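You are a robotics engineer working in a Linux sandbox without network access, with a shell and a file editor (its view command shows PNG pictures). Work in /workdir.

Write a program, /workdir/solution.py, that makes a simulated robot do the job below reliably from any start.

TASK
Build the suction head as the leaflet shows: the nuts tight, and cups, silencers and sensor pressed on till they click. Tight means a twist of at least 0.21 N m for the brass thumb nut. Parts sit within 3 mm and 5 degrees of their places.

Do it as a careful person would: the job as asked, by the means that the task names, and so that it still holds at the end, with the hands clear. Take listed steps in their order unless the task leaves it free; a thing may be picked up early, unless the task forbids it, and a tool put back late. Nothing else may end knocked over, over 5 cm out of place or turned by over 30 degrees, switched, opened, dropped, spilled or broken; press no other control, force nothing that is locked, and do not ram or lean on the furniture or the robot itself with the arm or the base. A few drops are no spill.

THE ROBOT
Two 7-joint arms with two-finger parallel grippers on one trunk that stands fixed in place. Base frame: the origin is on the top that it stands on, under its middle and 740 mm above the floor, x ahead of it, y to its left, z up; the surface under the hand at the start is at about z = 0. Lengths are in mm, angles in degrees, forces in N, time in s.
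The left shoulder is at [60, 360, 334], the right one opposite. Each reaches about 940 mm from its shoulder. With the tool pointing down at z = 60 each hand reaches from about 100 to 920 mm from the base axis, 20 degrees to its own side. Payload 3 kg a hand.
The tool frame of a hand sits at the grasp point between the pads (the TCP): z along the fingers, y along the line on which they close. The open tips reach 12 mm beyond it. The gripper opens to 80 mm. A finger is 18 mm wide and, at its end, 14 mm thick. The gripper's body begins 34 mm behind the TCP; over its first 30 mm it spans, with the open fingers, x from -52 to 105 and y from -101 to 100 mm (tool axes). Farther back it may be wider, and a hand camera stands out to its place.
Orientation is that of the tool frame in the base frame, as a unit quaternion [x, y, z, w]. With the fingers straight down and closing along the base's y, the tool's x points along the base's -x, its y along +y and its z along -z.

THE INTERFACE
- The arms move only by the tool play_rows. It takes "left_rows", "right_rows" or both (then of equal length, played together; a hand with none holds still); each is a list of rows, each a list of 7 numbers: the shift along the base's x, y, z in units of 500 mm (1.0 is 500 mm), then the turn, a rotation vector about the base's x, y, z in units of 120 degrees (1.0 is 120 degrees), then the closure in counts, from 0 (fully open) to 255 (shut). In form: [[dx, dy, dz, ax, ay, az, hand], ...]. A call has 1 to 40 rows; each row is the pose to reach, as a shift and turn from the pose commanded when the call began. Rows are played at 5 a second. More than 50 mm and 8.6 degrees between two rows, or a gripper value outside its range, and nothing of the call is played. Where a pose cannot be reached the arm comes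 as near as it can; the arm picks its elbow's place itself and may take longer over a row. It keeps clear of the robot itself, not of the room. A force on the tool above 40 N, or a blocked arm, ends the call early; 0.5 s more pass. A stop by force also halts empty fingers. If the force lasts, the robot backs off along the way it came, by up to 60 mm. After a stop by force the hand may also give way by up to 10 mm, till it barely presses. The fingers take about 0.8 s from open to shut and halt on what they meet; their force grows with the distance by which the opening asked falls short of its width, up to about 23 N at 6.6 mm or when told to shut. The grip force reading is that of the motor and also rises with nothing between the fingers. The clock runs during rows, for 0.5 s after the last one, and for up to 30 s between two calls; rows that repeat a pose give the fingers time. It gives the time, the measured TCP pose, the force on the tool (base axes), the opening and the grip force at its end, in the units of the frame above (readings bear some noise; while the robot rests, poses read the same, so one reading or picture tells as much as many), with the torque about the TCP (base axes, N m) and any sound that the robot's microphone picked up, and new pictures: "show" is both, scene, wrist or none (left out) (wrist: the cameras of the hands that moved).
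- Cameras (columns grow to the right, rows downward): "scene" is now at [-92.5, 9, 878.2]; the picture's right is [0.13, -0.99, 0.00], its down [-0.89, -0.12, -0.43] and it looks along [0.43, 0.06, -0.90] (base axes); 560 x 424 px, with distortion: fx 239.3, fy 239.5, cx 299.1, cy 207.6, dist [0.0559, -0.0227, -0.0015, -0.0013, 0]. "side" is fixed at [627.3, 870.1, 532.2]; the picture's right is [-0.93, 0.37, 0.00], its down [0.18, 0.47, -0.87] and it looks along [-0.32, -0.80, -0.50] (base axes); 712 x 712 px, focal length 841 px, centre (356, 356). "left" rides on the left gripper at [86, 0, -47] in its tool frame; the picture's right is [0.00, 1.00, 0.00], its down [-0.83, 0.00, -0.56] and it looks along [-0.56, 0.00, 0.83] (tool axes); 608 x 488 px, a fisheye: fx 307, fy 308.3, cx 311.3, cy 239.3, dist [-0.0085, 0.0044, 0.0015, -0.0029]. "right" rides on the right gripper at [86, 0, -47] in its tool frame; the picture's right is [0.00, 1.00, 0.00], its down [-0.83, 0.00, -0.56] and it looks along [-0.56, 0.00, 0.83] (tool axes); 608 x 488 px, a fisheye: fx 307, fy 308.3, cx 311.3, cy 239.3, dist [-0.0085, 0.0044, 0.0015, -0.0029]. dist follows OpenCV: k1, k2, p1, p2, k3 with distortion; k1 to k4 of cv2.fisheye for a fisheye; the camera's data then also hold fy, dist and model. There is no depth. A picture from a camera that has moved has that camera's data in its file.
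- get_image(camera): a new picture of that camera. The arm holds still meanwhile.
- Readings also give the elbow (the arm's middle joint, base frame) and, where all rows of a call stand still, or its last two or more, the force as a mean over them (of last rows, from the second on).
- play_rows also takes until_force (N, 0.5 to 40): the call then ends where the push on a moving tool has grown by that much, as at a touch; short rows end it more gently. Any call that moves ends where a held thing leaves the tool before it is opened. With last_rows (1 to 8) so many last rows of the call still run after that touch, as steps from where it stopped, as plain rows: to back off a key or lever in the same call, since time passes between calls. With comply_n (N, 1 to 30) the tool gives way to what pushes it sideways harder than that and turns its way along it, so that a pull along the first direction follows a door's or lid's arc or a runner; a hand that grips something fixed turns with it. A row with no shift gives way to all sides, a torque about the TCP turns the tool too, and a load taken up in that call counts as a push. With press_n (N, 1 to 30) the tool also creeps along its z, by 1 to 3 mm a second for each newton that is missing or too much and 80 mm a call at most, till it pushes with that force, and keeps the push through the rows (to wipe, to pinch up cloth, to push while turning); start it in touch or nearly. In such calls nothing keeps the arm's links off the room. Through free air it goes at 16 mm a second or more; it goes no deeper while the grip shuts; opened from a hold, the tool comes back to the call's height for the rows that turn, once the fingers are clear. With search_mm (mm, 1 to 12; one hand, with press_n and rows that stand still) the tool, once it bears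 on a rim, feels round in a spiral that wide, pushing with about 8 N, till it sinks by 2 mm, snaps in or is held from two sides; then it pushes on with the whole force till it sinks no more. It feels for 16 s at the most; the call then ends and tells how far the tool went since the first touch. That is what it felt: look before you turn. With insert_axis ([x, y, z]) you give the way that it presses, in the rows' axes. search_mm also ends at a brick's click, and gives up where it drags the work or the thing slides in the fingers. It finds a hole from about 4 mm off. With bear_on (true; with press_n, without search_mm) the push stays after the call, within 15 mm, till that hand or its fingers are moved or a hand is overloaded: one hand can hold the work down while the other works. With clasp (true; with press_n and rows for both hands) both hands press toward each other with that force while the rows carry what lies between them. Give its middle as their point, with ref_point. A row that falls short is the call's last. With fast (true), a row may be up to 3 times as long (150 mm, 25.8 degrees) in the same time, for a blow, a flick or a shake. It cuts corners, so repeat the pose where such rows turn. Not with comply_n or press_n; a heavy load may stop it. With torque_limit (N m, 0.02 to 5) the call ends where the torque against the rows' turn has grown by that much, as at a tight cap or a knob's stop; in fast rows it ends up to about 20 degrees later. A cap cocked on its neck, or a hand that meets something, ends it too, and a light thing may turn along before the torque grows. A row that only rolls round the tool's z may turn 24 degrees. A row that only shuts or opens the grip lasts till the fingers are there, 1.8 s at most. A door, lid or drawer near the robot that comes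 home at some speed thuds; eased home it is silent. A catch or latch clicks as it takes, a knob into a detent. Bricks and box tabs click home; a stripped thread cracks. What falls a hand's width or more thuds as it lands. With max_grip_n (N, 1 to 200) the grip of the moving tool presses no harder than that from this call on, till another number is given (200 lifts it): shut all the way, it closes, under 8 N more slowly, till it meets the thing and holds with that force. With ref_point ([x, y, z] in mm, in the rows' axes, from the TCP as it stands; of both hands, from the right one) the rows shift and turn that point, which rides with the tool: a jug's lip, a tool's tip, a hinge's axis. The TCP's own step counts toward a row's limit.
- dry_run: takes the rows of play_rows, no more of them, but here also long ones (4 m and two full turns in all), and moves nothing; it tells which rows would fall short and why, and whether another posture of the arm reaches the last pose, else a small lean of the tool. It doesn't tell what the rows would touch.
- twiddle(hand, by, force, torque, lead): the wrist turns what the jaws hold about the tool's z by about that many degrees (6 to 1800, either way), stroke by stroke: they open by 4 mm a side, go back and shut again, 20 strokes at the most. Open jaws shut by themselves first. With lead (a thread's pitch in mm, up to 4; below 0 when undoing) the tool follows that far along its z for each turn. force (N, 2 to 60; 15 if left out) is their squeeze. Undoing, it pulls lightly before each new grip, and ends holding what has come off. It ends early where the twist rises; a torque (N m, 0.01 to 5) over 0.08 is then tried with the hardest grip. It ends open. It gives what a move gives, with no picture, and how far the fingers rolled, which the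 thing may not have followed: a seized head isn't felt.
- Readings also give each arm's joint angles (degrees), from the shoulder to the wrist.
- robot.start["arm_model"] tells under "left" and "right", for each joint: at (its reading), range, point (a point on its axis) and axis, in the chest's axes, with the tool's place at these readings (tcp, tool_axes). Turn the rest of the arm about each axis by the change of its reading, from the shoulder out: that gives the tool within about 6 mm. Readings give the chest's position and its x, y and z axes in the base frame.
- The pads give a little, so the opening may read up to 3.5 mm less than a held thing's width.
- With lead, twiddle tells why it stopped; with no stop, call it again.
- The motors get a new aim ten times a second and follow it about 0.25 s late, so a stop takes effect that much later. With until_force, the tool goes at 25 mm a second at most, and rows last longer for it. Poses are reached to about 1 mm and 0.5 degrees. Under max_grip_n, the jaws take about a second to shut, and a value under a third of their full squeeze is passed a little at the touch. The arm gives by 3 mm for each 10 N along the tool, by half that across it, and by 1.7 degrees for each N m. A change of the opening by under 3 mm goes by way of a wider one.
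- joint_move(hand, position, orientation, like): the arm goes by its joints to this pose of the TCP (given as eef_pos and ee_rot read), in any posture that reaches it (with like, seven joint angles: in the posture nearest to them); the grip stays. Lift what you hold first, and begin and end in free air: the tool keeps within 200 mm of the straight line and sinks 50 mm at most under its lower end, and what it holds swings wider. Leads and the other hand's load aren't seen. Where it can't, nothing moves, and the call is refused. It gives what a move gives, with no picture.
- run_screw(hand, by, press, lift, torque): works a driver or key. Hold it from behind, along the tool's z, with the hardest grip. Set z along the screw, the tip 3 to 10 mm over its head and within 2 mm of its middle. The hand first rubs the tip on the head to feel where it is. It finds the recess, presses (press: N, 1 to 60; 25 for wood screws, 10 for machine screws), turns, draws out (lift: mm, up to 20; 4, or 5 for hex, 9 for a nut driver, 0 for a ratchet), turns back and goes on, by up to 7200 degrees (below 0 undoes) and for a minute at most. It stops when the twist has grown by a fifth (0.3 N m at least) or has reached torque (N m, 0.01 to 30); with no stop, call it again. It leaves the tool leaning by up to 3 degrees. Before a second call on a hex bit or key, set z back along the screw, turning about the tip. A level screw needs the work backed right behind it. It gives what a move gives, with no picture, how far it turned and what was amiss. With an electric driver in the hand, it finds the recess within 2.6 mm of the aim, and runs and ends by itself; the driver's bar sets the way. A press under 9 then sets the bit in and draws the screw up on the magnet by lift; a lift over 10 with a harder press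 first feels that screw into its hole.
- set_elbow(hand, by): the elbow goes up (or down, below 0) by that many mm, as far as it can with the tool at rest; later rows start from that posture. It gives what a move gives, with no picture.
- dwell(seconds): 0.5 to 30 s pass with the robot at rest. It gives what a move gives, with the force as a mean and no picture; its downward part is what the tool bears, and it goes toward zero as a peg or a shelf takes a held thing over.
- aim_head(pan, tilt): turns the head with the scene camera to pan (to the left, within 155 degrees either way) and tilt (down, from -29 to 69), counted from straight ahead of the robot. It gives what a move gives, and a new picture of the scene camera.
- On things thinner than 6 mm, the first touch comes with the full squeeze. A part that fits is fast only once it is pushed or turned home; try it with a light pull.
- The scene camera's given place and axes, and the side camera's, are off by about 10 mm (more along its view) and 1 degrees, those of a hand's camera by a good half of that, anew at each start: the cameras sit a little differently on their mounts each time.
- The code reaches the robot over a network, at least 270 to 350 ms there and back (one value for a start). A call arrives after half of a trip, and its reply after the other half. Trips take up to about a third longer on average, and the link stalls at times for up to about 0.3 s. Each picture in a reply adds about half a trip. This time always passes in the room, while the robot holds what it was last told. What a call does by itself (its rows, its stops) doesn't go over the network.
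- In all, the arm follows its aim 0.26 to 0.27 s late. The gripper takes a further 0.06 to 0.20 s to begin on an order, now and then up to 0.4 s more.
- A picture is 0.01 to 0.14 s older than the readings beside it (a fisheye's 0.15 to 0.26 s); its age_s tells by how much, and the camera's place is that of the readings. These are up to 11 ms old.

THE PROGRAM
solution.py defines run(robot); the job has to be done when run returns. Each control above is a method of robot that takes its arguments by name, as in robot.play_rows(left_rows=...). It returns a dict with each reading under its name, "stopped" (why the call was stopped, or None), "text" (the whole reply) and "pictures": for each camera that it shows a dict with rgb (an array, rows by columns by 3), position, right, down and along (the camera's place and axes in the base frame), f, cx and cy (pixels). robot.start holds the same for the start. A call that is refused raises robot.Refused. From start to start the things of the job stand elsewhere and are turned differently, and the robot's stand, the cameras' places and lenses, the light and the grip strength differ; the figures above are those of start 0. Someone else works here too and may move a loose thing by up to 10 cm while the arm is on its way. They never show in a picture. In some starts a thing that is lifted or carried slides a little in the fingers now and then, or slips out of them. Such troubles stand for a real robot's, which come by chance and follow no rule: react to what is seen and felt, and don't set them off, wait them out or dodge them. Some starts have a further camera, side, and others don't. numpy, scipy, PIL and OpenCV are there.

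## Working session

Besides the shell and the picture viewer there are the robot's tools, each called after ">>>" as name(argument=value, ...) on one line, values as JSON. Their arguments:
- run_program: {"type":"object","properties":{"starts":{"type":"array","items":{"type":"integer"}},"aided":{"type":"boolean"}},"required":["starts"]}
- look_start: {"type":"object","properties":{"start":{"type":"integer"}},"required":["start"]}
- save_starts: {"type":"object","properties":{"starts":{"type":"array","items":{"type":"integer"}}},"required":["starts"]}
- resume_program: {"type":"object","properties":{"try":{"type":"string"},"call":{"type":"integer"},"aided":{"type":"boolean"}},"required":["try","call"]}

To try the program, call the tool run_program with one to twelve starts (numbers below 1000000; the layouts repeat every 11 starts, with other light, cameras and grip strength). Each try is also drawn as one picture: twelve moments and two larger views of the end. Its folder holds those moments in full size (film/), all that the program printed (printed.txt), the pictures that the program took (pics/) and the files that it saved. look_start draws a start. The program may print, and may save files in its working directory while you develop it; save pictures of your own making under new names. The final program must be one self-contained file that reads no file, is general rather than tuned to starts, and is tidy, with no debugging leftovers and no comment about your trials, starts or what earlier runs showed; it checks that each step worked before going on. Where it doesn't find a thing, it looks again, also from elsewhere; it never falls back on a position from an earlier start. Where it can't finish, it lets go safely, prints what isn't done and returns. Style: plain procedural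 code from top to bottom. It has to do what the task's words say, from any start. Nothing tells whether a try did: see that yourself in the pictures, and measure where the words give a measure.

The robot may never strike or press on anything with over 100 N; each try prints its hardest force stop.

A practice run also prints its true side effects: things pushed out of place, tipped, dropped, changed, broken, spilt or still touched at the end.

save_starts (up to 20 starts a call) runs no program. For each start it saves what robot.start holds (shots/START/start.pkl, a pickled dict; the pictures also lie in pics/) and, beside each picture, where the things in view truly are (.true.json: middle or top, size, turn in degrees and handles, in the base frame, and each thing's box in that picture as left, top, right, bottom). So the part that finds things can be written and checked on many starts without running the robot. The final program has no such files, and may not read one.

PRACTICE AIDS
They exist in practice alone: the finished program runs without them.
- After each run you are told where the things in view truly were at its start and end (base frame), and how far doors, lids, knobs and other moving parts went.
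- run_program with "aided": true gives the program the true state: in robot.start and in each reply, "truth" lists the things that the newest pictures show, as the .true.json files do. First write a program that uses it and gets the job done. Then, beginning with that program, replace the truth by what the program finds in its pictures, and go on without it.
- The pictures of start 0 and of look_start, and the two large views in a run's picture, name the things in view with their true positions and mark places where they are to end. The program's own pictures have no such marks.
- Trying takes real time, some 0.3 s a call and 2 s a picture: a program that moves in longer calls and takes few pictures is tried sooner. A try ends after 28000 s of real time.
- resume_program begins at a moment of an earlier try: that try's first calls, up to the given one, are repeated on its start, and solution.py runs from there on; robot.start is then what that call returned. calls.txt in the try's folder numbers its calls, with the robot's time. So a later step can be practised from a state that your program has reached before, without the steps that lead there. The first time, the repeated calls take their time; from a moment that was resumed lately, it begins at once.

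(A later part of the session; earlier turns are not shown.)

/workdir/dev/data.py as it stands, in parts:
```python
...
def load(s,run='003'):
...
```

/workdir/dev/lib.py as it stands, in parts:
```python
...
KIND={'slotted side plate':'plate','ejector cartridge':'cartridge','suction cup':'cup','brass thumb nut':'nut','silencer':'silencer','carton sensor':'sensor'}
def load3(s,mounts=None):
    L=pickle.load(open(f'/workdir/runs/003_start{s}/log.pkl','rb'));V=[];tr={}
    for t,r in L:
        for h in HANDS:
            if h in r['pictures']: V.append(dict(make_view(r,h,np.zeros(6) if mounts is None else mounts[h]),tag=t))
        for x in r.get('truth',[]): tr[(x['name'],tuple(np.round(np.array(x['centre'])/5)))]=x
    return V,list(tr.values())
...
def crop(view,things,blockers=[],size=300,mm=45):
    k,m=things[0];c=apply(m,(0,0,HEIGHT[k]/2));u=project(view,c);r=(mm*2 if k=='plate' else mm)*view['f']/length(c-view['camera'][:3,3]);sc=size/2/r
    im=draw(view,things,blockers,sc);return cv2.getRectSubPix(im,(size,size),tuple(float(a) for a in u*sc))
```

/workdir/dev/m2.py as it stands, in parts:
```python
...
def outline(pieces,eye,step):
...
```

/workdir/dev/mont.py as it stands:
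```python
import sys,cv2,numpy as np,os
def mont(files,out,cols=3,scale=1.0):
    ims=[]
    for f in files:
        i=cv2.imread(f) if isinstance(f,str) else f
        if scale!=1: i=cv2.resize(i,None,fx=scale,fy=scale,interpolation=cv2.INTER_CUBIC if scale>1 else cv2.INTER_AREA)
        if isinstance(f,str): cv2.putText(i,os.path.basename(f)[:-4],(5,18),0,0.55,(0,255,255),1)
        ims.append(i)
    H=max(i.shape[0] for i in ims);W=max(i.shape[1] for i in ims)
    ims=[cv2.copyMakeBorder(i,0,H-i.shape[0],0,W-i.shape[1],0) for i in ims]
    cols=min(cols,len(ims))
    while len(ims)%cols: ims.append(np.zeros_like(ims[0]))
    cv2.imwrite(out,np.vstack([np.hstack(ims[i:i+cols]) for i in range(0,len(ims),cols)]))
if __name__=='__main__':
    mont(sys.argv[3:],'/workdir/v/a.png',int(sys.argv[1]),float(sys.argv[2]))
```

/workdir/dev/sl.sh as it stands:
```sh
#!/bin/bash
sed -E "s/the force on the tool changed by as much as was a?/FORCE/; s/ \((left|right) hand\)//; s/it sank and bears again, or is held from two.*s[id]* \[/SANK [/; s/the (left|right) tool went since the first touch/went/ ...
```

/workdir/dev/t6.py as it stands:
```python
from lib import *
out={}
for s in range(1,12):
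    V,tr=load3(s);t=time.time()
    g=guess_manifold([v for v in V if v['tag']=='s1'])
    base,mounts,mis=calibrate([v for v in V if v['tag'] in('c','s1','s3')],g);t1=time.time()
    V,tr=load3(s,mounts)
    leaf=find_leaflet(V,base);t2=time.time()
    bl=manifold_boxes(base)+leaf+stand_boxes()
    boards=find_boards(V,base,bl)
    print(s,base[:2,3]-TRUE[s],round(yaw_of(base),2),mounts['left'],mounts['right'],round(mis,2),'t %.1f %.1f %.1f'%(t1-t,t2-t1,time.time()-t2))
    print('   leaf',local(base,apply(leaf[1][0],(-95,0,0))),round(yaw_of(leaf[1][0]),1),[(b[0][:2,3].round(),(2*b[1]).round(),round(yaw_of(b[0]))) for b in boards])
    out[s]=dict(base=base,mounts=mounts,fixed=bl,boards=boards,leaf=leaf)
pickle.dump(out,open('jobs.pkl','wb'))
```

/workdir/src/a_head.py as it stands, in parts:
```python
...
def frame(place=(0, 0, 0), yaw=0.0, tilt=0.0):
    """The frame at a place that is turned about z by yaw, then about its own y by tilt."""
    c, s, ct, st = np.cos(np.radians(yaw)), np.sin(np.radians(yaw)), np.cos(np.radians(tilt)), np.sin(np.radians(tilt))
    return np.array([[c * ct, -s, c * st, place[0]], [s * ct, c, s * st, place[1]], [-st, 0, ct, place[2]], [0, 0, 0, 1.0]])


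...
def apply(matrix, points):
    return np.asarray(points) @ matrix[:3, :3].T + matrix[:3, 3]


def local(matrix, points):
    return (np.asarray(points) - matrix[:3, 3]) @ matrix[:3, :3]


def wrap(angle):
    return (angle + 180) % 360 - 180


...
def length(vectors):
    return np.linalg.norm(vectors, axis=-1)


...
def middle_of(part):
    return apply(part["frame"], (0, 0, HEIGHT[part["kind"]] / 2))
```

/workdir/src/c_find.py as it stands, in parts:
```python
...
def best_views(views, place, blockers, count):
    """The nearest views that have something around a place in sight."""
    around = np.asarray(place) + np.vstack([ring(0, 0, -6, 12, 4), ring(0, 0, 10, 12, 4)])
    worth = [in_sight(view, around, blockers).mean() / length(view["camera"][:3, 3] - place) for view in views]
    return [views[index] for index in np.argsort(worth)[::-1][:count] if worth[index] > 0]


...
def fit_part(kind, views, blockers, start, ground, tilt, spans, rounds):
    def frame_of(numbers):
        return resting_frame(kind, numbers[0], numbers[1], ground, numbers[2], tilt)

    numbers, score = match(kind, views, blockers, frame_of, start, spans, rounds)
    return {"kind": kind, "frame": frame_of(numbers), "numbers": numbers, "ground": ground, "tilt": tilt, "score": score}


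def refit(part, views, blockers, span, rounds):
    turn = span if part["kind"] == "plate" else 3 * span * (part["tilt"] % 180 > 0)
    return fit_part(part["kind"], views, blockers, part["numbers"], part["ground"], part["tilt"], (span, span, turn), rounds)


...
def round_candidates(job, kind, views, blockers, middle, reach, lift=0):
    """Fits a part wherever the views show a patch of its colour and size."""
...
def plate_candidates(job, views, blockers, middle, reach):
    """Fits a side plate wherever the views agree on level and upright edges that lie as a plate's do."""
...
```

```bash
cd /workdir/dev; python3 - <<'EOF'
import re
p='/workdir/src/b_see.py';s=open(p).read()
s=s.replace("cv2.MORPH_CLOSE, np.ones((5, 5)))\n    count","cv2.MORPH_CLOSE, np.ones((7, 7)))\n    count").replace("(red > 1.35 * blue) & (red > blue + 20)","(red > 1.3 * blue) & (red > blue + 15)")
open(p,'w').write(s)
EOF
python3 t6.py | sed 's/array//g' | grep leaf | cut -c30-; cat > t7.py <<'EOF'
from lib import *
J=pickle.load(open('jobs.pkl','rb'))
kinds=sys.argv[1].split(',')
for s in range(1,12):
    job=J[s];V,tr=load3(s,job['mounts']);bl=job['fixed']
    for k in kinds:
        t=time.time()
        C=plate_candidates(job,V,bl,job['base'][:2,3],640) if k=='plate' else round_candidates(job,k,V,bl,job['base'][:2,3],660)
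        T=[x for x in tr if KIND.get(x['name'])==k];o=''
        C.sort(key=lambda c:-c['score'])
        for x in T:
            m=[c for c in C if length(middle_of(c)[:2]-x['centre'][:2])<12]
            if not m: o+=' MISS%s'%x['centre'];continue
            c=m[0];C=[d for d in C if all(d is not e for e in m)]
            o+=' %.2f/%.1f'%(c['score'],length(middle_of(c)[:2]-x['centre'][:2]))+('(t%d/%d)'%(c['tilt'],x['tilt']) if c['tilt'] or x['tilt']>5 else '')+('y%.1f'%wrap(c['numbers'][2]-x['yaw']) if k=='plate' else '')
        print(s,k[:4],'%.1fs'%(time.time()-t),o,'| rest',len(C),' '.join('%.2f%s'%(c['score'],('(%d,%d,t%d,v%d)'%(*middle_of(c)[:2],c['tilt'],c.get('votes',0)) if c['score']>0.3 else '')) for c in C[:3]))
EOF
python3 t7.py cup,nut > o1.txt & python3 t7.py cartridge,silencer,sensor > o2.txt; wait; cat o1.txt o2.txt | sort -k2,2 -s
```

```text
2.9 [(([340., 550.]), ([196., 136.,   8.]), 0), (([ 370., -110.]), ([48., 88., 14.]), 90)]
12.2 [(([297., 369.]), ([202., 136.,   8.]), 7), (([ 284., -262.]), ([ 52., 164.,  14.]), 90)]
.8 [(([340., 350.]), ([196., 136.,   8.]), 0), (([ 336., -314.]), ([ 56., 164.,  14.]), 90)]
4.5 [(([342., 450.]), ([136., 200.,   8.]), 90), (([ 332., -210.]), ([ 56., 156.,  14.]), 90)]
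.9 [(([340., 350.]), ([136., 196.,   8.]), 90), (([ 336., -312.]), ([ 52., 164.,  14.]), 90)]
.6 [(([290., 250.]), ([136., 200.,   8.]), 90), (([ 284., -412.]), ([ 52., 164.,  14.]), 90)]
.5 [(([342., 349.]), ([136., 200.,   8.]), 90), (([ 344., -311.]), ([ 48., 148.,  14.]), 90)]
.5 [(([340., 250.]), ([136., 196.,   8.]), 90), (([ 334., -412.]), ([ 52., 160.,  14.]), 90)]
2.5 [(([340., 250.]), ([136., 196.,   8.]), 90), (([ 336., -412.]), ([ 52., 164.,  14.]), 90)]
] 2.2 [(([325., 142.]), ([142., 202.,   8.]), 79), (([ 336., -511.]), ([ 52., 165.,  14.]), 88)]
2.2 [(([342., 350.]), ([136., 200.,   8.]), 90), (([ 370., -310.]), ([48., 88., 14.]), 90)]
1 cart 0.7s  0.49/0.4 0.51/0.5 | rest 0 
2 cart 0.7s  0.50/1.0 0.53/0.6 | rest 0 
3 cart 0.7s  0.55/0.4 0.57/1.0 | rest 0 
4 cart 1.0s  0.52/0.6 0.52/0.4 | rest 0 
5 cart 1.3s  0.51/0.6 0.49/1.5 | rest 1 0.19
6 cart 0.8s  0.44/0.7 0.46/0.6 | rest 0 
7 cart 0.6s  0.51/0.2 0.48/1.2 | rest 0 
8 cart 1.3s  0.52/1.1 0.49/0.2 | rest 2 0.25 0.22
9 cart 0.6s  0.54/0.5 0.51/0.7 | rest 0 
10 cart 0.7s  0.49/1.2 0.48/1.1 | rest 0 
11 cart 0.6s  0.56/0.5 0.52/1.0 | rest 0 
1 cup 0.8s  0.67/0.2 0.68/0.8 0.66/1.6 0.62/1.3 0.64/1.7 0.71/1.5 | rest 0 
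2 cup 0.8s  0.65/0.8 0.65/1.1 0.65/0.9 0.62/0.6(t70/70) 0.66/1.3 0.73/1.0 | rest 1 0.32(347,430,t0,v1)
3 cup 0.4s  0.70/1.4 0.70/0.6 0.67/0.6 0.69/1.0 0.68/1.3 0.69/0.8 | rest 0 
4 cup 0.4s  0.65/0.3 0.64/1.3 0.66/0.5 0.63/0.9 0.68/1.1 0.66/1.1 | rest 0 
5 cup 1.6s  0.61/0.5 0.58/0.9 0.47/0.5 0.63/1.3 0.60/0.4 0.60/0.3 | rest 0 
6 cup 1.2s  0.61/1.4 0.61/2.0 0.64/1.1 0.64/1.5 0.70/0.5 0.64/1.0 | rest 0 
7 cup 0.9s  0.66/1.4 0.63/1.4 0.64/1.0 0.65/1.6 0.64/1.8 0.59/0.3 | rest 0 
8 cup 0.9s  0.67/0.9(t70/71) 0.66/0.4 0.66/1.1 0.62/1.1 0.63/1.0 0.65/0.4 | rest 1 0.33(558,340,t70,v1)
9 cup 0.9s  0.65/1.0 0.63/1.6 0.59/1.1 0.64/0.5 0.66/1.7 0.65/1.4 | rest 0 
10 cup 1.6s  0.57/1.0 0.65/0.5 0.71/2.0(t70/69) 0.65/0.9 0.66/1.0 0.67/0.5(t70/66) | rest 2 0.38(514,193,t70,v1) 0.33(252,231,t0,v1)
11 cup 0.7s  0.75/0.2 0.65/0.8 0.65/0.8 0.70/1.9 0.65/0.1 0.69/0.5 | rest 0 
1 nut 1.3s  0.62/1.0 0.61/1.2 0.58/0.9 0.60/1.3 | rest 4 0.22 0.13 0.11
2 nut 1.0s  0.57/0.4 0.58/0.3 0.63/0.9 0.60/1.1 | rest 2 0.15 0.11
3 nut 0.5s  0.66/1.5 0.62/0.7 0.63/0.2 0.61/0.7 | rest 0 
4 nut 0.6s  0.60/0.3 0.50/0.5 0.62/0.5(t90/0) 0.65/1.3 | rest 0 
5 nut 0.8s  0.55/0.6 0.60/0.5 0.62/0.1 0.59/0.4 | rest 1 0.10
6 nut 1.0s  0.56/1.4 0.61/0.6 0.58/0.4 0.57/0.7 | rest 1 0.10
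7 nut 1.3s  0.59/0.7 0.57/1.0 0.59/0.5 0.61/1.3 | rest 3 0.15 0.14 0.08
8 nut 1.2s  0.61/1.0 0.61/0.9 0.63/1.3 0.57/0.6 | rest 3 0.10 0.09 0.07
9 nut 1.0s  0.60/1.5 0.58/1.3 0.59/0.7 0.57/1.2 | rest 1 0.11
10 nut 0.8s  0.67/1.4 0.61/0.4 0.60/0.9 0.59/0.7 | rest 1 0.09
11 nut 1.5s  0.62/1.0 0.61/0.1 0.58/0.6 0.58/0.4 | rest 4 0.17 0.15 0.13
1 sens 2.0s  | rest 8 0.60(407,-228,t0,v9) 0.20 0.17
2 sens 2.5s  | rest 11 0.66(396,-18,t0,v11) 0.23 0.21
3 sens 1.3s  | rest 6 0.63(421,-440,t0,v11) 0.19 0.18
4 sens 4.7s  | rest 15 0.55(155,-91,t0,v10) 0.26 0.25
5 sens 2.0s  | rest 8 0.57(529,-139,t0,v15) 0.16 0.14
6 sens 2.3s  | rest 9 0.61(430,-430,t0,v9) 0.22 0.20
7 sens 2.9s  | rest 14 0.66(240,-58,t0,v10) 0.17 0.16
8 sens 3.3s  | rest 15 0.67(262,-163,t0,v11) 0.26 0.21
9 sens 1.8s  | rest 8 0.59(532,-261,t0,v12) 0.21 0.14
10 sens 2.6s  | rest 11 0.61(458,-294,t0,v13) 0.21 0.20
11 sens 3.3s  | rest 16 0.60(232,-252,t0,v11) 0.28 0.28
1 sile 2.9s  0.64/0.8 0.66/0.5 | rest 14 0.56(63,282,t90,v2) 0.40(594,274,t90,v4) 0.32(590,114,t90,v3)
2 sile 2.8s  0.60/0.6 0.67/0.6 | rest 14 0.44(496,188,t90,v7) 0.43(444,-68,t0,v1) 0.42(69,276,t90,v2)
3 sile 3.0s  0.73/0.9 0.68/0.1 | rest 14 0.42(560,56,t90,v7) 0.33(620,-188,t90,v2) 0.31(558,132,t90,v3)
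4 sile 3.0s  0.55/1.5 0.64/1.2 | rest 14 0.68(120,376,t90,v2) 0.45(72,277,t90,v3) 0.41(579,-5,t90,v7)
5 sile 3.3s  0.71/0.9 0.68/1.1 | rest 14 0.49(591,-147,t90,v8) 0.42(586,23,t180,v4) 0.38(304,-132,t90,v2)
6 sile 3.3s  0.62/1.3 0.69/0.2 | rest 14 0.40(504,-79,t90,v5) 0.40(502,13,t90,v1) 0.40(503,-56,t90,v2)
7 sile 2.7s  0.69/1.1 0.64/0.7 | rest 14 0.60(123,342,t90,v2) 0.52(603,-196,t90,v2) 0.51(573,67,t90,v8)
8 sile 3.4s  0.65/0.8 0.65/0.8 | rest 14 0.47(61,-281,t90,v2) 0.41(601,-9,t180,v7) 0.35(595,-196,t90,v3)
9 sile 2.8s  0.62/0.2 0.64/1.1 | rest 14 0.37(563,-114,t90,v7) 0.35(560,-195,t0,v2) 0.31(566,-81,t0,v3)
10 sile 3.1s  0.63/1.1 0.59/0.8 | rest 14 0.54(62,-281,t90,v4) 0.39(552,-405,t90,v4) 0.39(547,-254,t90,v1)
11 sile 2.7s  0.63/0.7 0.69/0.8 | rest 14 0.43(71,276,t90,v2) 0.41(543,-76,t90,v2) 0.35(545,-24,t90,v4)
```

```bash
cd /workdir/dev; python3 t7.py plate > o1.txt & cat > t8.py <<'EOF'
from lib import *
J=pickle.load(open('jobs.pkl','rb'));job=J[3]
L=pickle.load(open('/workdir/runs/005_start3/log.pkl','rb'));ims=[]
K=iter(['cartridge','silencer','plate','nut','sensor','cup'])
for t,r in L:
    if t=='pre': k=next(K)
    if t=='shut': z=r[h+'_eef_pos'][2];tool0=measured_tool(r,h)
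    if t in('pre','lift','hover'):
        h=list(r['pictures'])[0];v=make_view(r,h,job['mounts'][h]);T=v['tool']
        if t=='pre':
            p=fit_part(k,[v],job['fixed'],(*T[:2,3],0) if k!='plate' else (467,-173,-24),0,0,(5,5,3*(k=='plate')),4);m=p['frame'];print(k,p['numbers'],round(p['score'],2))
        else:
            held=np.linalg.inv(tool0)@m0; held[1,3]=0 if k!='plate' else held[1,3]
            f=lambda n:T@frame((n[0],0,n[1]),0,n[2])@held
            n,sc=match(k,[v],[],f,(0,0,0),(5,5,10),4);m=f(n);print('  ',t,n,round(sc,2))
        if t=='pre': m0=m
        ims.append(crop(v,[(k,m)],size=300,mm=35))
mont(ims[0::3]+ims[1::3]+ims[2::3],'/workdir/v/a.png',6)
EOF
python3 t8.py; wait; cat o1.txt
```

```text
cartridge [ 494.37 -328.87    0.  ] 0.49
   lift [-2.03  2.45  0.  ] 0.53
   hover [-3.19  3.03  1.66] 0.49
silencer [ 491.9  -400.89    0.  ] 0.4
   lift [-4.08  3.05  3.5 ] 0.33
   hover [ 2.28 -2.4  -6.08] 0.31
plate [ 466.92 -172.96  -24.05] 0.62
   lift [-0.08  0.54  0.16] 0.33
   hover [-0.15  0.31  0.46] 0.28
nut [214.15 -90.37   0.  ] 0.44
   lift [-5.78  2.92 -3.5 ] 0.49
   hover [ 1.75 -2.5   2.5 ] 0.2
sensor [ 420.28 -440.85    0.  ] 0.39
   lift [-6.38  4.83 -1.26] 0.51
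   hover [-6.55  5.03 -0.54] 0.48
cup [481.88 387.13   0.  ] 0.65
   lift [-0.61  1.03 -1.66] 0.47
   hover [-0.43  0.63 -2.3 ] 0.42
1 plat 6.8s  0.51/0.9y0.0 0.53/0.6y-0.2 | rest 12 0.41(560,360,t0,v0) 0.41(560,360,t0,v0) 0.38(163,158,t0,v0)
2 plat 6.6s  0.51/0.2y0.0 0.53/0.9y0.2 | rest 12 0.43(347,-179,t0,v0) 0.42(347,-179,t0,v0) 0.39(287,120,t0,v0)
3 plat 6.7s  0.51/0.9y-0.0 0.57/0.8y0.2 | rest 12 0.46(520,-196,t0,v0) 0.46(520,-196,t0,v0) 0.37(232,21,t0,v0)
4 plat 6.9s  0.43/1.5y0.2 0.54/1.0y-0.4 | rest 12 0.44(410,-184,t0,v0) 0.35(363,226,t0,v0) 0.32(229,53,t0,v0)
5 plat 7.0s  0.50/0.4y-0.6 0.51/0.8y0.4 | rest 12 0.42(336,77,t0,v0) 0.41(323,-221,t0,v0) 0.41(323,-221,t0,v0)
6 plat 6.9s  0.51/0.5y0.4 0.49/0.7y0.4 | rest 13 0.42(409,163,t0,v0) 0.42(409,163,t0,v0) 0.41(288,-18,t0,v0)
7 plat 7.0s  0.40/0.3y-0.1 0.51/0.8y-0.6 | rest 12 0.35(337,-73,t0,v0) 0.35(184,-208,t0,v0) 0.35(184,-208,t0,v0)
8 plat 7.1s  0.48/0.4y0.0 0.44/1.3y0.2 | rest 12 0.36(466,57,t0,v0) 0.36(466,57,t0,v0) 0.35(418,102,t0,v0)
9 plat 7.1s  0.49/1.9y-0.2 0.53/0.7y0.4 | rest 12 0.42(316,-351,t0,v0) 0.41(316,-351,t0,v0) 0.39(402,159,t0,v0)
10 plat 6.7s  0.48/0.8y0.0 0.48/0.3y-0.4 | rest 12 0.42(395,-346,t0,v0) 0.42(395,-345,t0,v0) 0.38(364,-76,t0,v0)
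11 plat 7.1s  0.50/0.6y-0.4 0.49/0.5y0.4 | rest 12 0.42(337,90,t0,v0) 0.39(311,210,t0,v0) 0.39(311,210,t0,v0)
```

View /workdir/v/a.png

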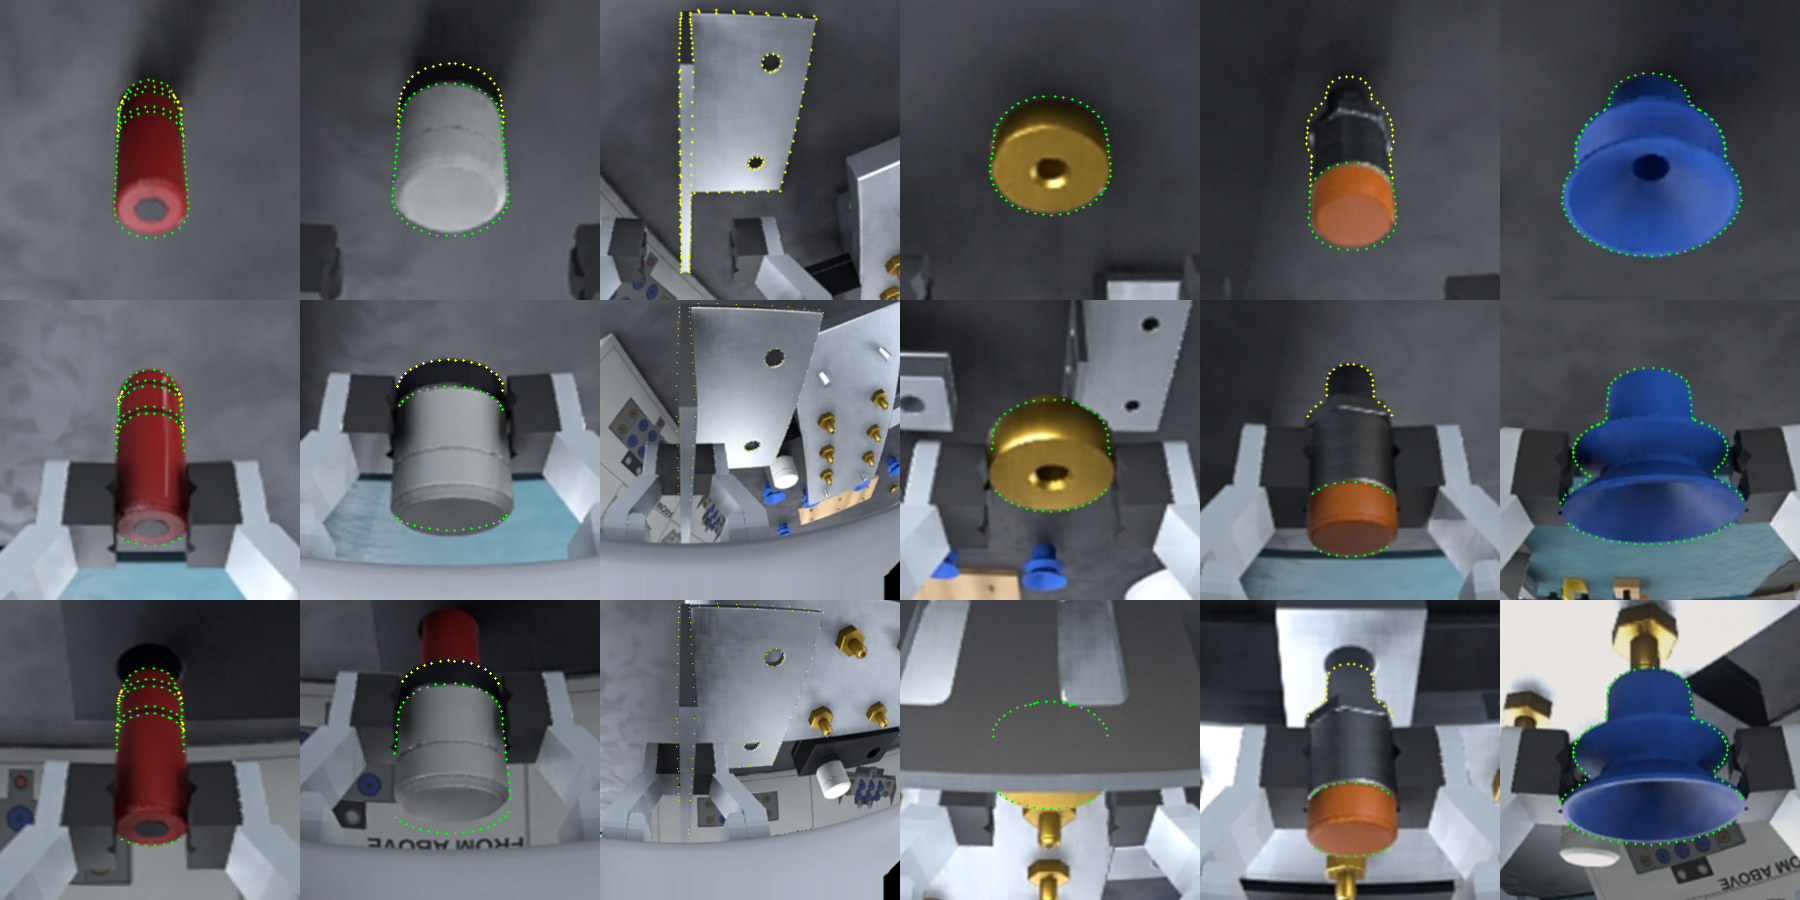

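```bash
cd /workdir/dev; cat > t9.py <<'EOF'
from lib import *
J=pickle.load(open('jobs.pkl','rb'));job=J[3]
L=pickle.load(open('/workdir/runs/005_start3/log.pkl','rb'));L4=pickle.load(open('/workdir/runs/004_start3/log.pkl','rb'))
V,tr=load3(3,job['mounts'])
V4=[dict(make_view(r,h,job['mounts'][h]),tag=t) for t,r in L4 for h in HANDS if h in r['pictures'] and t not in('n','start')]
K=iter(['cartridge','silencer','plate','nut','sensor','cup']);ims=[]
for t,r in L:
    if t=='pre':
        k=next(K)
        if k=='plate': continue
        h=list(r['pictures'])[0];v=make_view(r,h,job['mounts'][h]);T=v['tool']
        vs=best_views(V+V4+[v],np.r_[T[:2,3],20],job['fixed'],6)
        p=fit_part(k,vs,job['fixed'],(*T[:2,3],0),0,0,(5,5,0),4);print(k,p['numbers'],p['score'],[round(length(w['camera'][:3,3]-middle_of(p))) for w in vs])
        m0=p['frame']
        def side(v,m):
            e=local(m,v['camera'][:3,3]);a=np.degrees(np.arctan2(e[1],e[0]));el=np.degrees(np.arctan2(e[2]-HEIGHT[k]/2,np.hypot(*e[:2])))
            F=m@frame((0,0,HEIGHT[k]/2),a,-el);g=np.stack(np.meshgrid([0.],np.arange(-22,22,.125),np.arange(30,-30,-.125),indexing='ij'),-1)[0].transpose(1,0,2)
            im=cv2.remap(v['rgb'],project(v,apply(F,g)).astype(np.float32),None,cv2.INTER_CUBIC)[...,::-1];im=np.ascontiguousarray((255*(im/255)**.7).astype(np.uint8))
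            pts=local(F,apply(m,outline(k,e)[0]));E=local(F,v['camera'][:3,3]);q=E+(pts-E)*(E[0]/(E[0]-pts[:,:1]))
            for _,y,z in q: cv2.circle(im,(int(round((y+22)*8)),int(round((30-z)*8))),1,(0,255,0),-1)
            return im
        ims.append(side(v,m0))
    if k=='plate' if t!='start' and t!='x' and 'k' in dir() else True: continue
    if t=='shut': tool0=measured_tool(r,h)
    if t=='lift':
        v=make_view(r,h,job['mounts'][h]);held=np.linalg.inv(tool0)@m0; held[1,3]=0; ims.append(side(v,v['tool']@held))
mont(ims[0::2]+ims[1::2],'/workdir/v/a.png',5)
EOF
python3 t9.py
```

```text
cartridge [ 494.92 -328.75    0.  ] 0.5015987142299049 [118, 154, 218, 225, 253, 327]
silencer [ 492.1  -400.58    0.  ] 0.49772352395787967 [116, 139, 185, 208, 267, 362]
nut [214.35 -89.47   0.  ] 0.5324004013556434 [109, 143, 199, 211, 243, 186]
sensor [ 421.77 -440.35    0.  ] 0.43413365759265315 [138, 144, 163, 226, 89, 349]
cup [483.13 386.8    0.  ] 0.5537142310323157 [97, 81, 133, 167, 197, 341]
```

View /workdir/v/a.png

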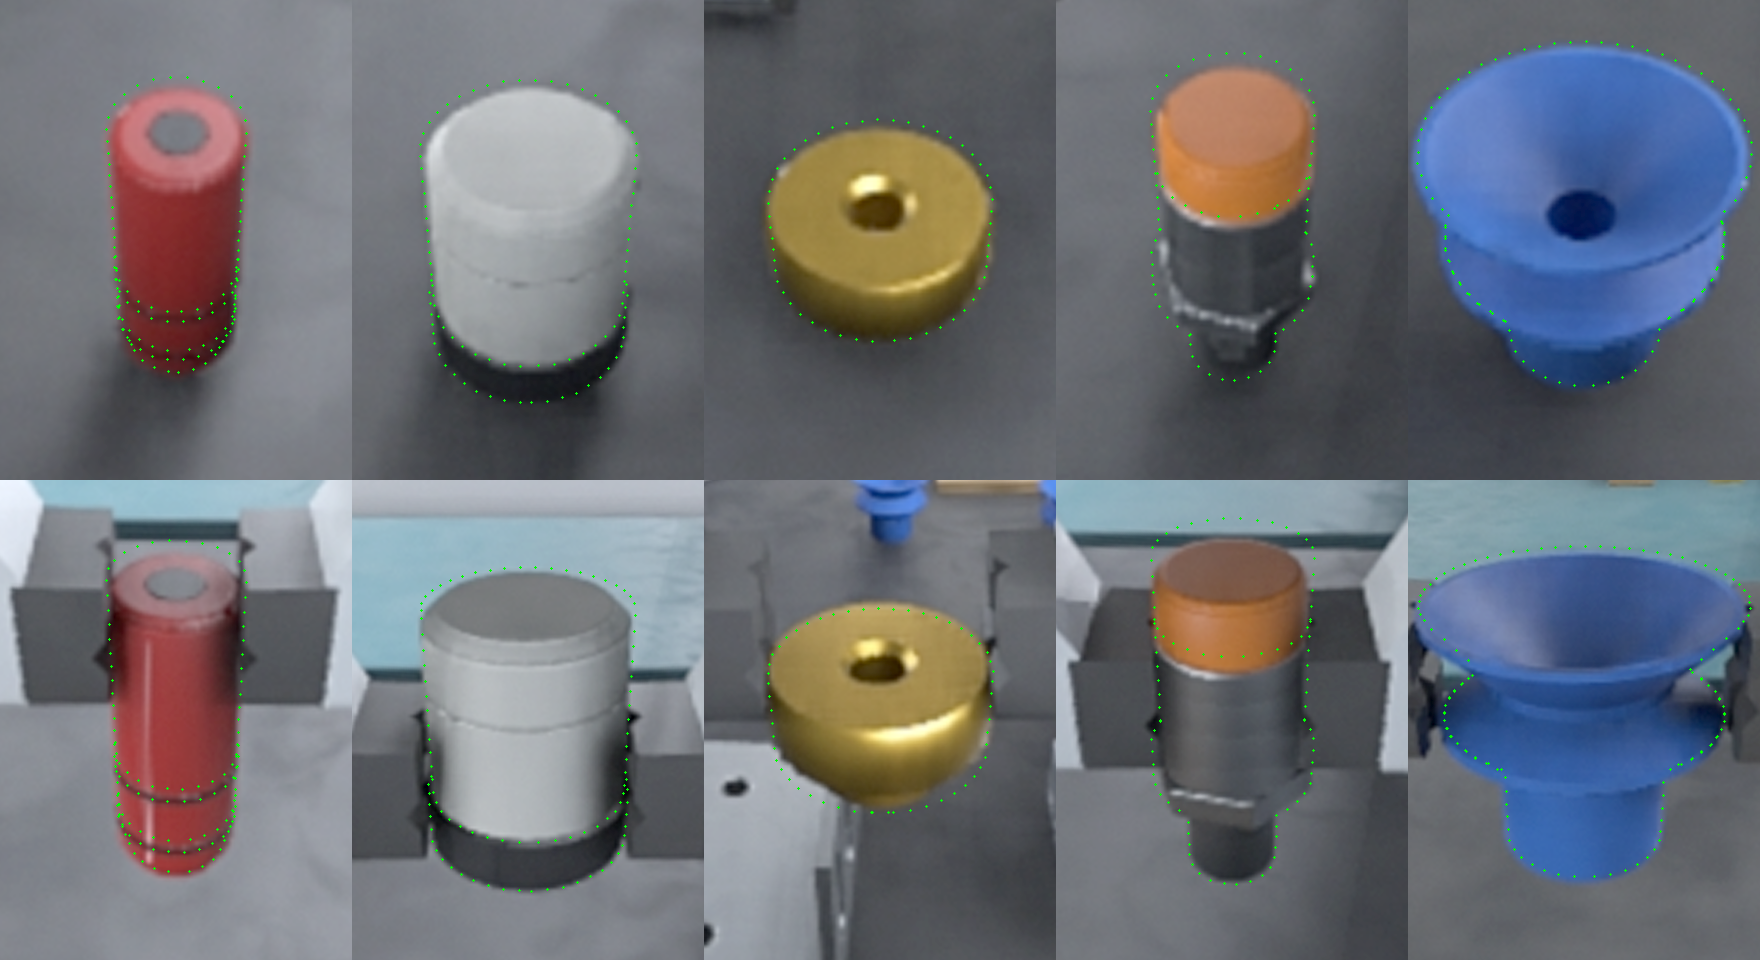

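```bash
cd /workdir/dev; cat > t10.py <<'EOF'
import lib
from lib import *
J=pickle.load(open('jobs.pkl','rb'))
SEN={1:(407,-228),2:(396,-18),3:(421,-440),4:(155,-91),5:(529,-139),6:(430,-430),7:(240,-58),8:(262,-163),9:(532,-261),10:(458,-294),11:(232,-252)}
M={'cartridge':(lambda a,b,c,d,e:[(0,a,b,c,1),(b,c,d,c,1),(d,c,42,e,1)],[6,3,7.8,41,7]),
 'silencer':(lambda a,b,c,d,e:[(0,a,b,a,0),(b,c,d,c,1),(d,c,33,e,1)],[13,7,12.3,31,10.5]),
 'nut':(lambda a,b,c,d:[(0,a,b,a,1),(b,c,d,c,1)],[8.3,5.5,13.5,15.5]),
 'cup':(lambda a,b,c,d,e,f,g,h:[(0,a,b,a,1),(b,a,c,d,1),(c,d,e,f,1),(e,f,g,h,1)],[10.3,12,18.5,17.3,24,11.3,32.5,19]),
 'sensor':(lambda a,b,c,d,e,f,g,h:[(0,a,b,a,0),(b,c,d,c,0),(d,e,f,e,0),(f,g,h,g,1)],[6,15,10.3,20,9,37,8.8,44.5])}
kinds=sys.argv[1].split(',');D={k:[] for k in kinds};C={k:[] for k in kinds}
for s in range(1,12):
    job=J[s];V,tr=load3(s,job['mounts']);bl=job['fixed'];V4=[]
    if s==3:
        for f,tags in(('004',None),('005',('pre',))):
            V4+=[make_view(r,h,job['mounts'][h]) for t,r in pickle.load(open(f'/workdir/runs/{f}_start3/log.pkl','rb')) for h in HANDS if h in r['pictures'] and t not in('n','start') and (not tags or t in tags)]
    for k,xy in [(KIND[x['name']],x['centre'][:2]) for x in tr if x['name'] in KIND and x['tilt']<3 and x['foot_top_z'][0]<2]+[('sensor',SEN[s])]:
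        if k not in kinds or (k in('cup','nut') and s!=3 and np.random.rand()<.5): continue
        vs=best_views(V,np.r_[xy,20],bl,5);close=[v for v in V4 if length(v['camera'][:3,3]-np.r_[xy,20])<170]
        p=fit_part(k,vs+close,bl,(*xy,0),0,0,(3,3,0),2)
        D[k].append([p,vs+close*4,bl])
def curve(k):
    tot=0;n=0;cache={}
    for i,(p,vs,bl) in enumerate(D[k]):
        m=p['frame']
        for v in vs:
            if (i,id(v)) not in cache:
                P,T,S=outline(k,local(m,v['camera'][:3,3]));r=edge_responses(v,apply(m,P),T@m[:3,:3].T,S,COLOUR[k],8)[2];cache[i,id(v)]=r.mean(0)
            tot=tot+cache[i,id(v)];n+=1
    return tot/n
for k in kinds:
    f,x=M[k];x=np.array(x,float)
    for sweep in range(3):
        lib.SHAPES[k]=f(*x)
        for d in D[k]: d[0]=refit(d[0],d[1],d[2],3,1);d[0]=refit(d[0],d[1],d[2],1,1)
        for i in range(len(x)):
            ds=np.array([-.6,0,.6]);sc=[]
            for d in ds:
                y=x.copy();y[i]+=d;lib.SHAPES[k]=f(*y);sc.append(curve(k)[20])
            a,b,c=np.polyfit(ds,sc,2);x[i]+=np.clip(-b/2/min(a,-0.002),-.6,.6)
        lib.SHAPES[k]=f(*x);print(k,x,curve(k)[18:23].round(3),flush=True)
EOF
python3 t10.py cup,nut > o1.txt & python3 t10.py cartridge,silencer,sensor; wait; cat o1.txt
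```

```text
cartridge [ 5.79  3.34  7.8  40.93  7.07] [0.55 0.59 0.61 0.6  0.57]
cartridge [ 5.83  3.62  7.82 40.85  7.03] [0.55 0.59 0.61 0.6  0.57]
cartridge [ 5.98  3.77  7.83 40.81  7.02] [0.55 0.59 0.61 0.6  0.57]
silencer [12.4   6.93 12.43 30.87  9.97] [0.55 0.61 0.63 0.6  0.54]
silencer [11.8   7.11 12.48 30.64  9.82] [0.56 0.62 0.64 0.62 0.56]
silencer [11.2   7.09 12.52 30.55  9.69] [0.58 0.63 0.65 0.63 0.56]
sensor [ 5.54 15.22 10.12 19.52  8.85 36.88  8.74 44.4 ] [0.49 0.53 0.54 0.54 0.5 ]
sensor [ 5.57 15.63 10.17 19.13  8.79 36.72  8.74 44.18] [0.49 0.53 0.55 0.54 0.51]
sensor [ 5.45 15.1  10.1  18.96  8.79 36.76  8.77 44.07] [0.49 0.53 0.55 0.55 0.51]
cup [10.43 11.97 17.9  17.9  24.08 11.55 32.78 19.6 ] [0.67 0.72 0.74 0.73 0.69]
cup [10.36 12.08 17.8  18.   24.06 11.72 32.39 19.83] [0.68 0.73 0.75 0.73 0.69]
cup [10.36 12.25 17.94 18.05 24.12 11.82 32.29 19.84] [0.68 0.73 0.75 0.74 0.69]
nut [ 7.98  6.1  13.15 15.33] [0.63 0.66 0.67 0.66 0.62]
nut [ 7.87  6.65 13.25 15.27] [0.63 0.67 0.68 0.67 0.62]
nut [ 7.76  6.92 13.28 15.25] [0.63 0.67 0.68 0.67 0.62]
```

```bash
cd /workdir; sed -n '8,11p;21,23p;34,37p;47,51p' runs/005_start3/log.txt | dev/sl.sh | sed -E "s/stopped in row [0-9]+: //g; s/; the commanded[^[']*//g; s/'stops so far[^']*',?//; s/M \[[^]]*\] //" | cut -c1-230; python3 - <<'EOF'
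import pickle
L=pickle.load(open('/workdir/runs/008_start3/log.pkl','rb'))
print([k for k in L[0][1]][-8:]); r=L[3][1]; print({k:v for k,v in r.items() if not k.startswith(('left_','right_','chest','pic','cmd','truth','text'))})
EOF
```

```text
over t 15.7 [453.0, -28.9, 168.7] yaw 0. F [-0.2, -0.3, -1.2] op 14.4 19.8 | None []
hover t 17.6 [453.7, -30.0, 111.4] yaw 0. F [0.2, -0.3, -0.1] op 14.4 20.0 | None []
touch t 19.5 [453.7, -30.1, 103.2] yaw 0. F [0.9, -0.8, -1.0] op 14.5 19.8 | FORCEsked's line, as far along as the tool got ["stopped in row 5 (right hand): the force on the tool changed by as much as was asked's line, as far alon
search t 27.1 [452.0, -28.9, 83.6] yaw 0.5 F [-0.2, -2.1, 0.7] op 14.5 19.8 | it sank and bears again, or is held from two sides['went: [-1.6, 1.0, 0.0]', 'stopped in row 10 (right hand): it sank and bears again, or is held from t
over t 52.6 [451.3, -30.2, 157.8] yaw 0.1 F [-0.3, 0.0, -0.6] op 25.3 20.1 | None []
hover t 55.2 [451.2, -28.9, 98.6] yaw 0.1 F [-0.2, 0.7, -0.4] op 25.3 20.1 | None []
touch t 58.1 [450.3, -30.1, 78.4] yaw 0.1 F [0.5, -0.3, 1.2] op 24.8 20.0 | FORCEsked's line, as far along as the tool got ['heard: snap', "stopped in row 9 (right hand): the force on the tool changed by as much as was asked's lin
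over t 86.7 [364.8, -158.0, 157.9] yaw 0.5 F [-0.8, 0.5, -0.7] op 3.8 19.7 | None []
hover t 88.3 [364.2, -158.0, 121.6] yaw -0.2 F [-0.7, 0.5, -1.3] op 3.8 20.0 | None []
touch t 91.1 [364.8, -157.9, 101.9] yaw -0.2 F [0.5, 0.3, -1.5] op 3.8 19.7 | FORCEsked's line, as far along as the tool got ["stopped in row 9 (right hand): the force on the tool changed by as much as was asked's line, as far alo
search t 98.0 [365.7, -159.4, 101.7] yaw 0.3 F [-0.2, -0.3, 0.4] op 3.8 19.8 | it sank and bears again, or is held from two sides['went: [0.7, -1.5, -0.3]', 'stopped in row 10 (right hand): it sank and bears again, or is held from
over t 119.8 [333.4, -117.1, 169.8] yaw 89.8 F [0.5, -0.1, -0.6] op 26.3 20.2 | None []
hover t 121.8 [332.9, -117.1, 98.0] yaw 90. F [0.2, -0.5, -1.1] op 26.3 19.9 | None []
touch t 123.6 [332.9, -117.0, 92.9] yaw 89.9 F [-0.2, 0.7, 0.4] op 25.3 20.3 | FORCEsked's line, as far along as the tool got [ "stopped in row 4 (right hand): the force on the tool changed by as much as was asked's line, as far a
search t 127.6 [332.9, -117.0, 92.8] yaw 90. F [0.0, 0.4, 0.6] op 25.3 20.2 | it sank and bears again, or is held from two sides['went: [0.0, 0.0, -0.1]',  'stopped in row 10 (right hand): it sank and bears again, or is held from 
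turn t 129.5 [332.4, -116.8, 92.7] yaw 60. F [-0.8, -0.8, 4.1] op 25.3 19.8 | None []
["left joints allow a turn about the tool's z of", 'chest position', 'chest axes', 'stops so far', 'truth', 'pictures', 'arm_model', 'cmd']
{'stopped': 'stopped in row 10 (left hand): it sank and bears again, or is held from two sides; the commanded pose is now the measured one', 'time_s': 240.3, "left joints allow a turn about the tool's z of": [250.0, -160.0], 'the left tool went since the first touch': [-2.6, -0.3, -11.8], 'heard': 'snap', 'stops so far': '2, the hardest at 56 N', 'stopped in row 10 (left hand)': 'it sank and bears again, or is held from two sides; the commanded pose is now the measured one'}
```

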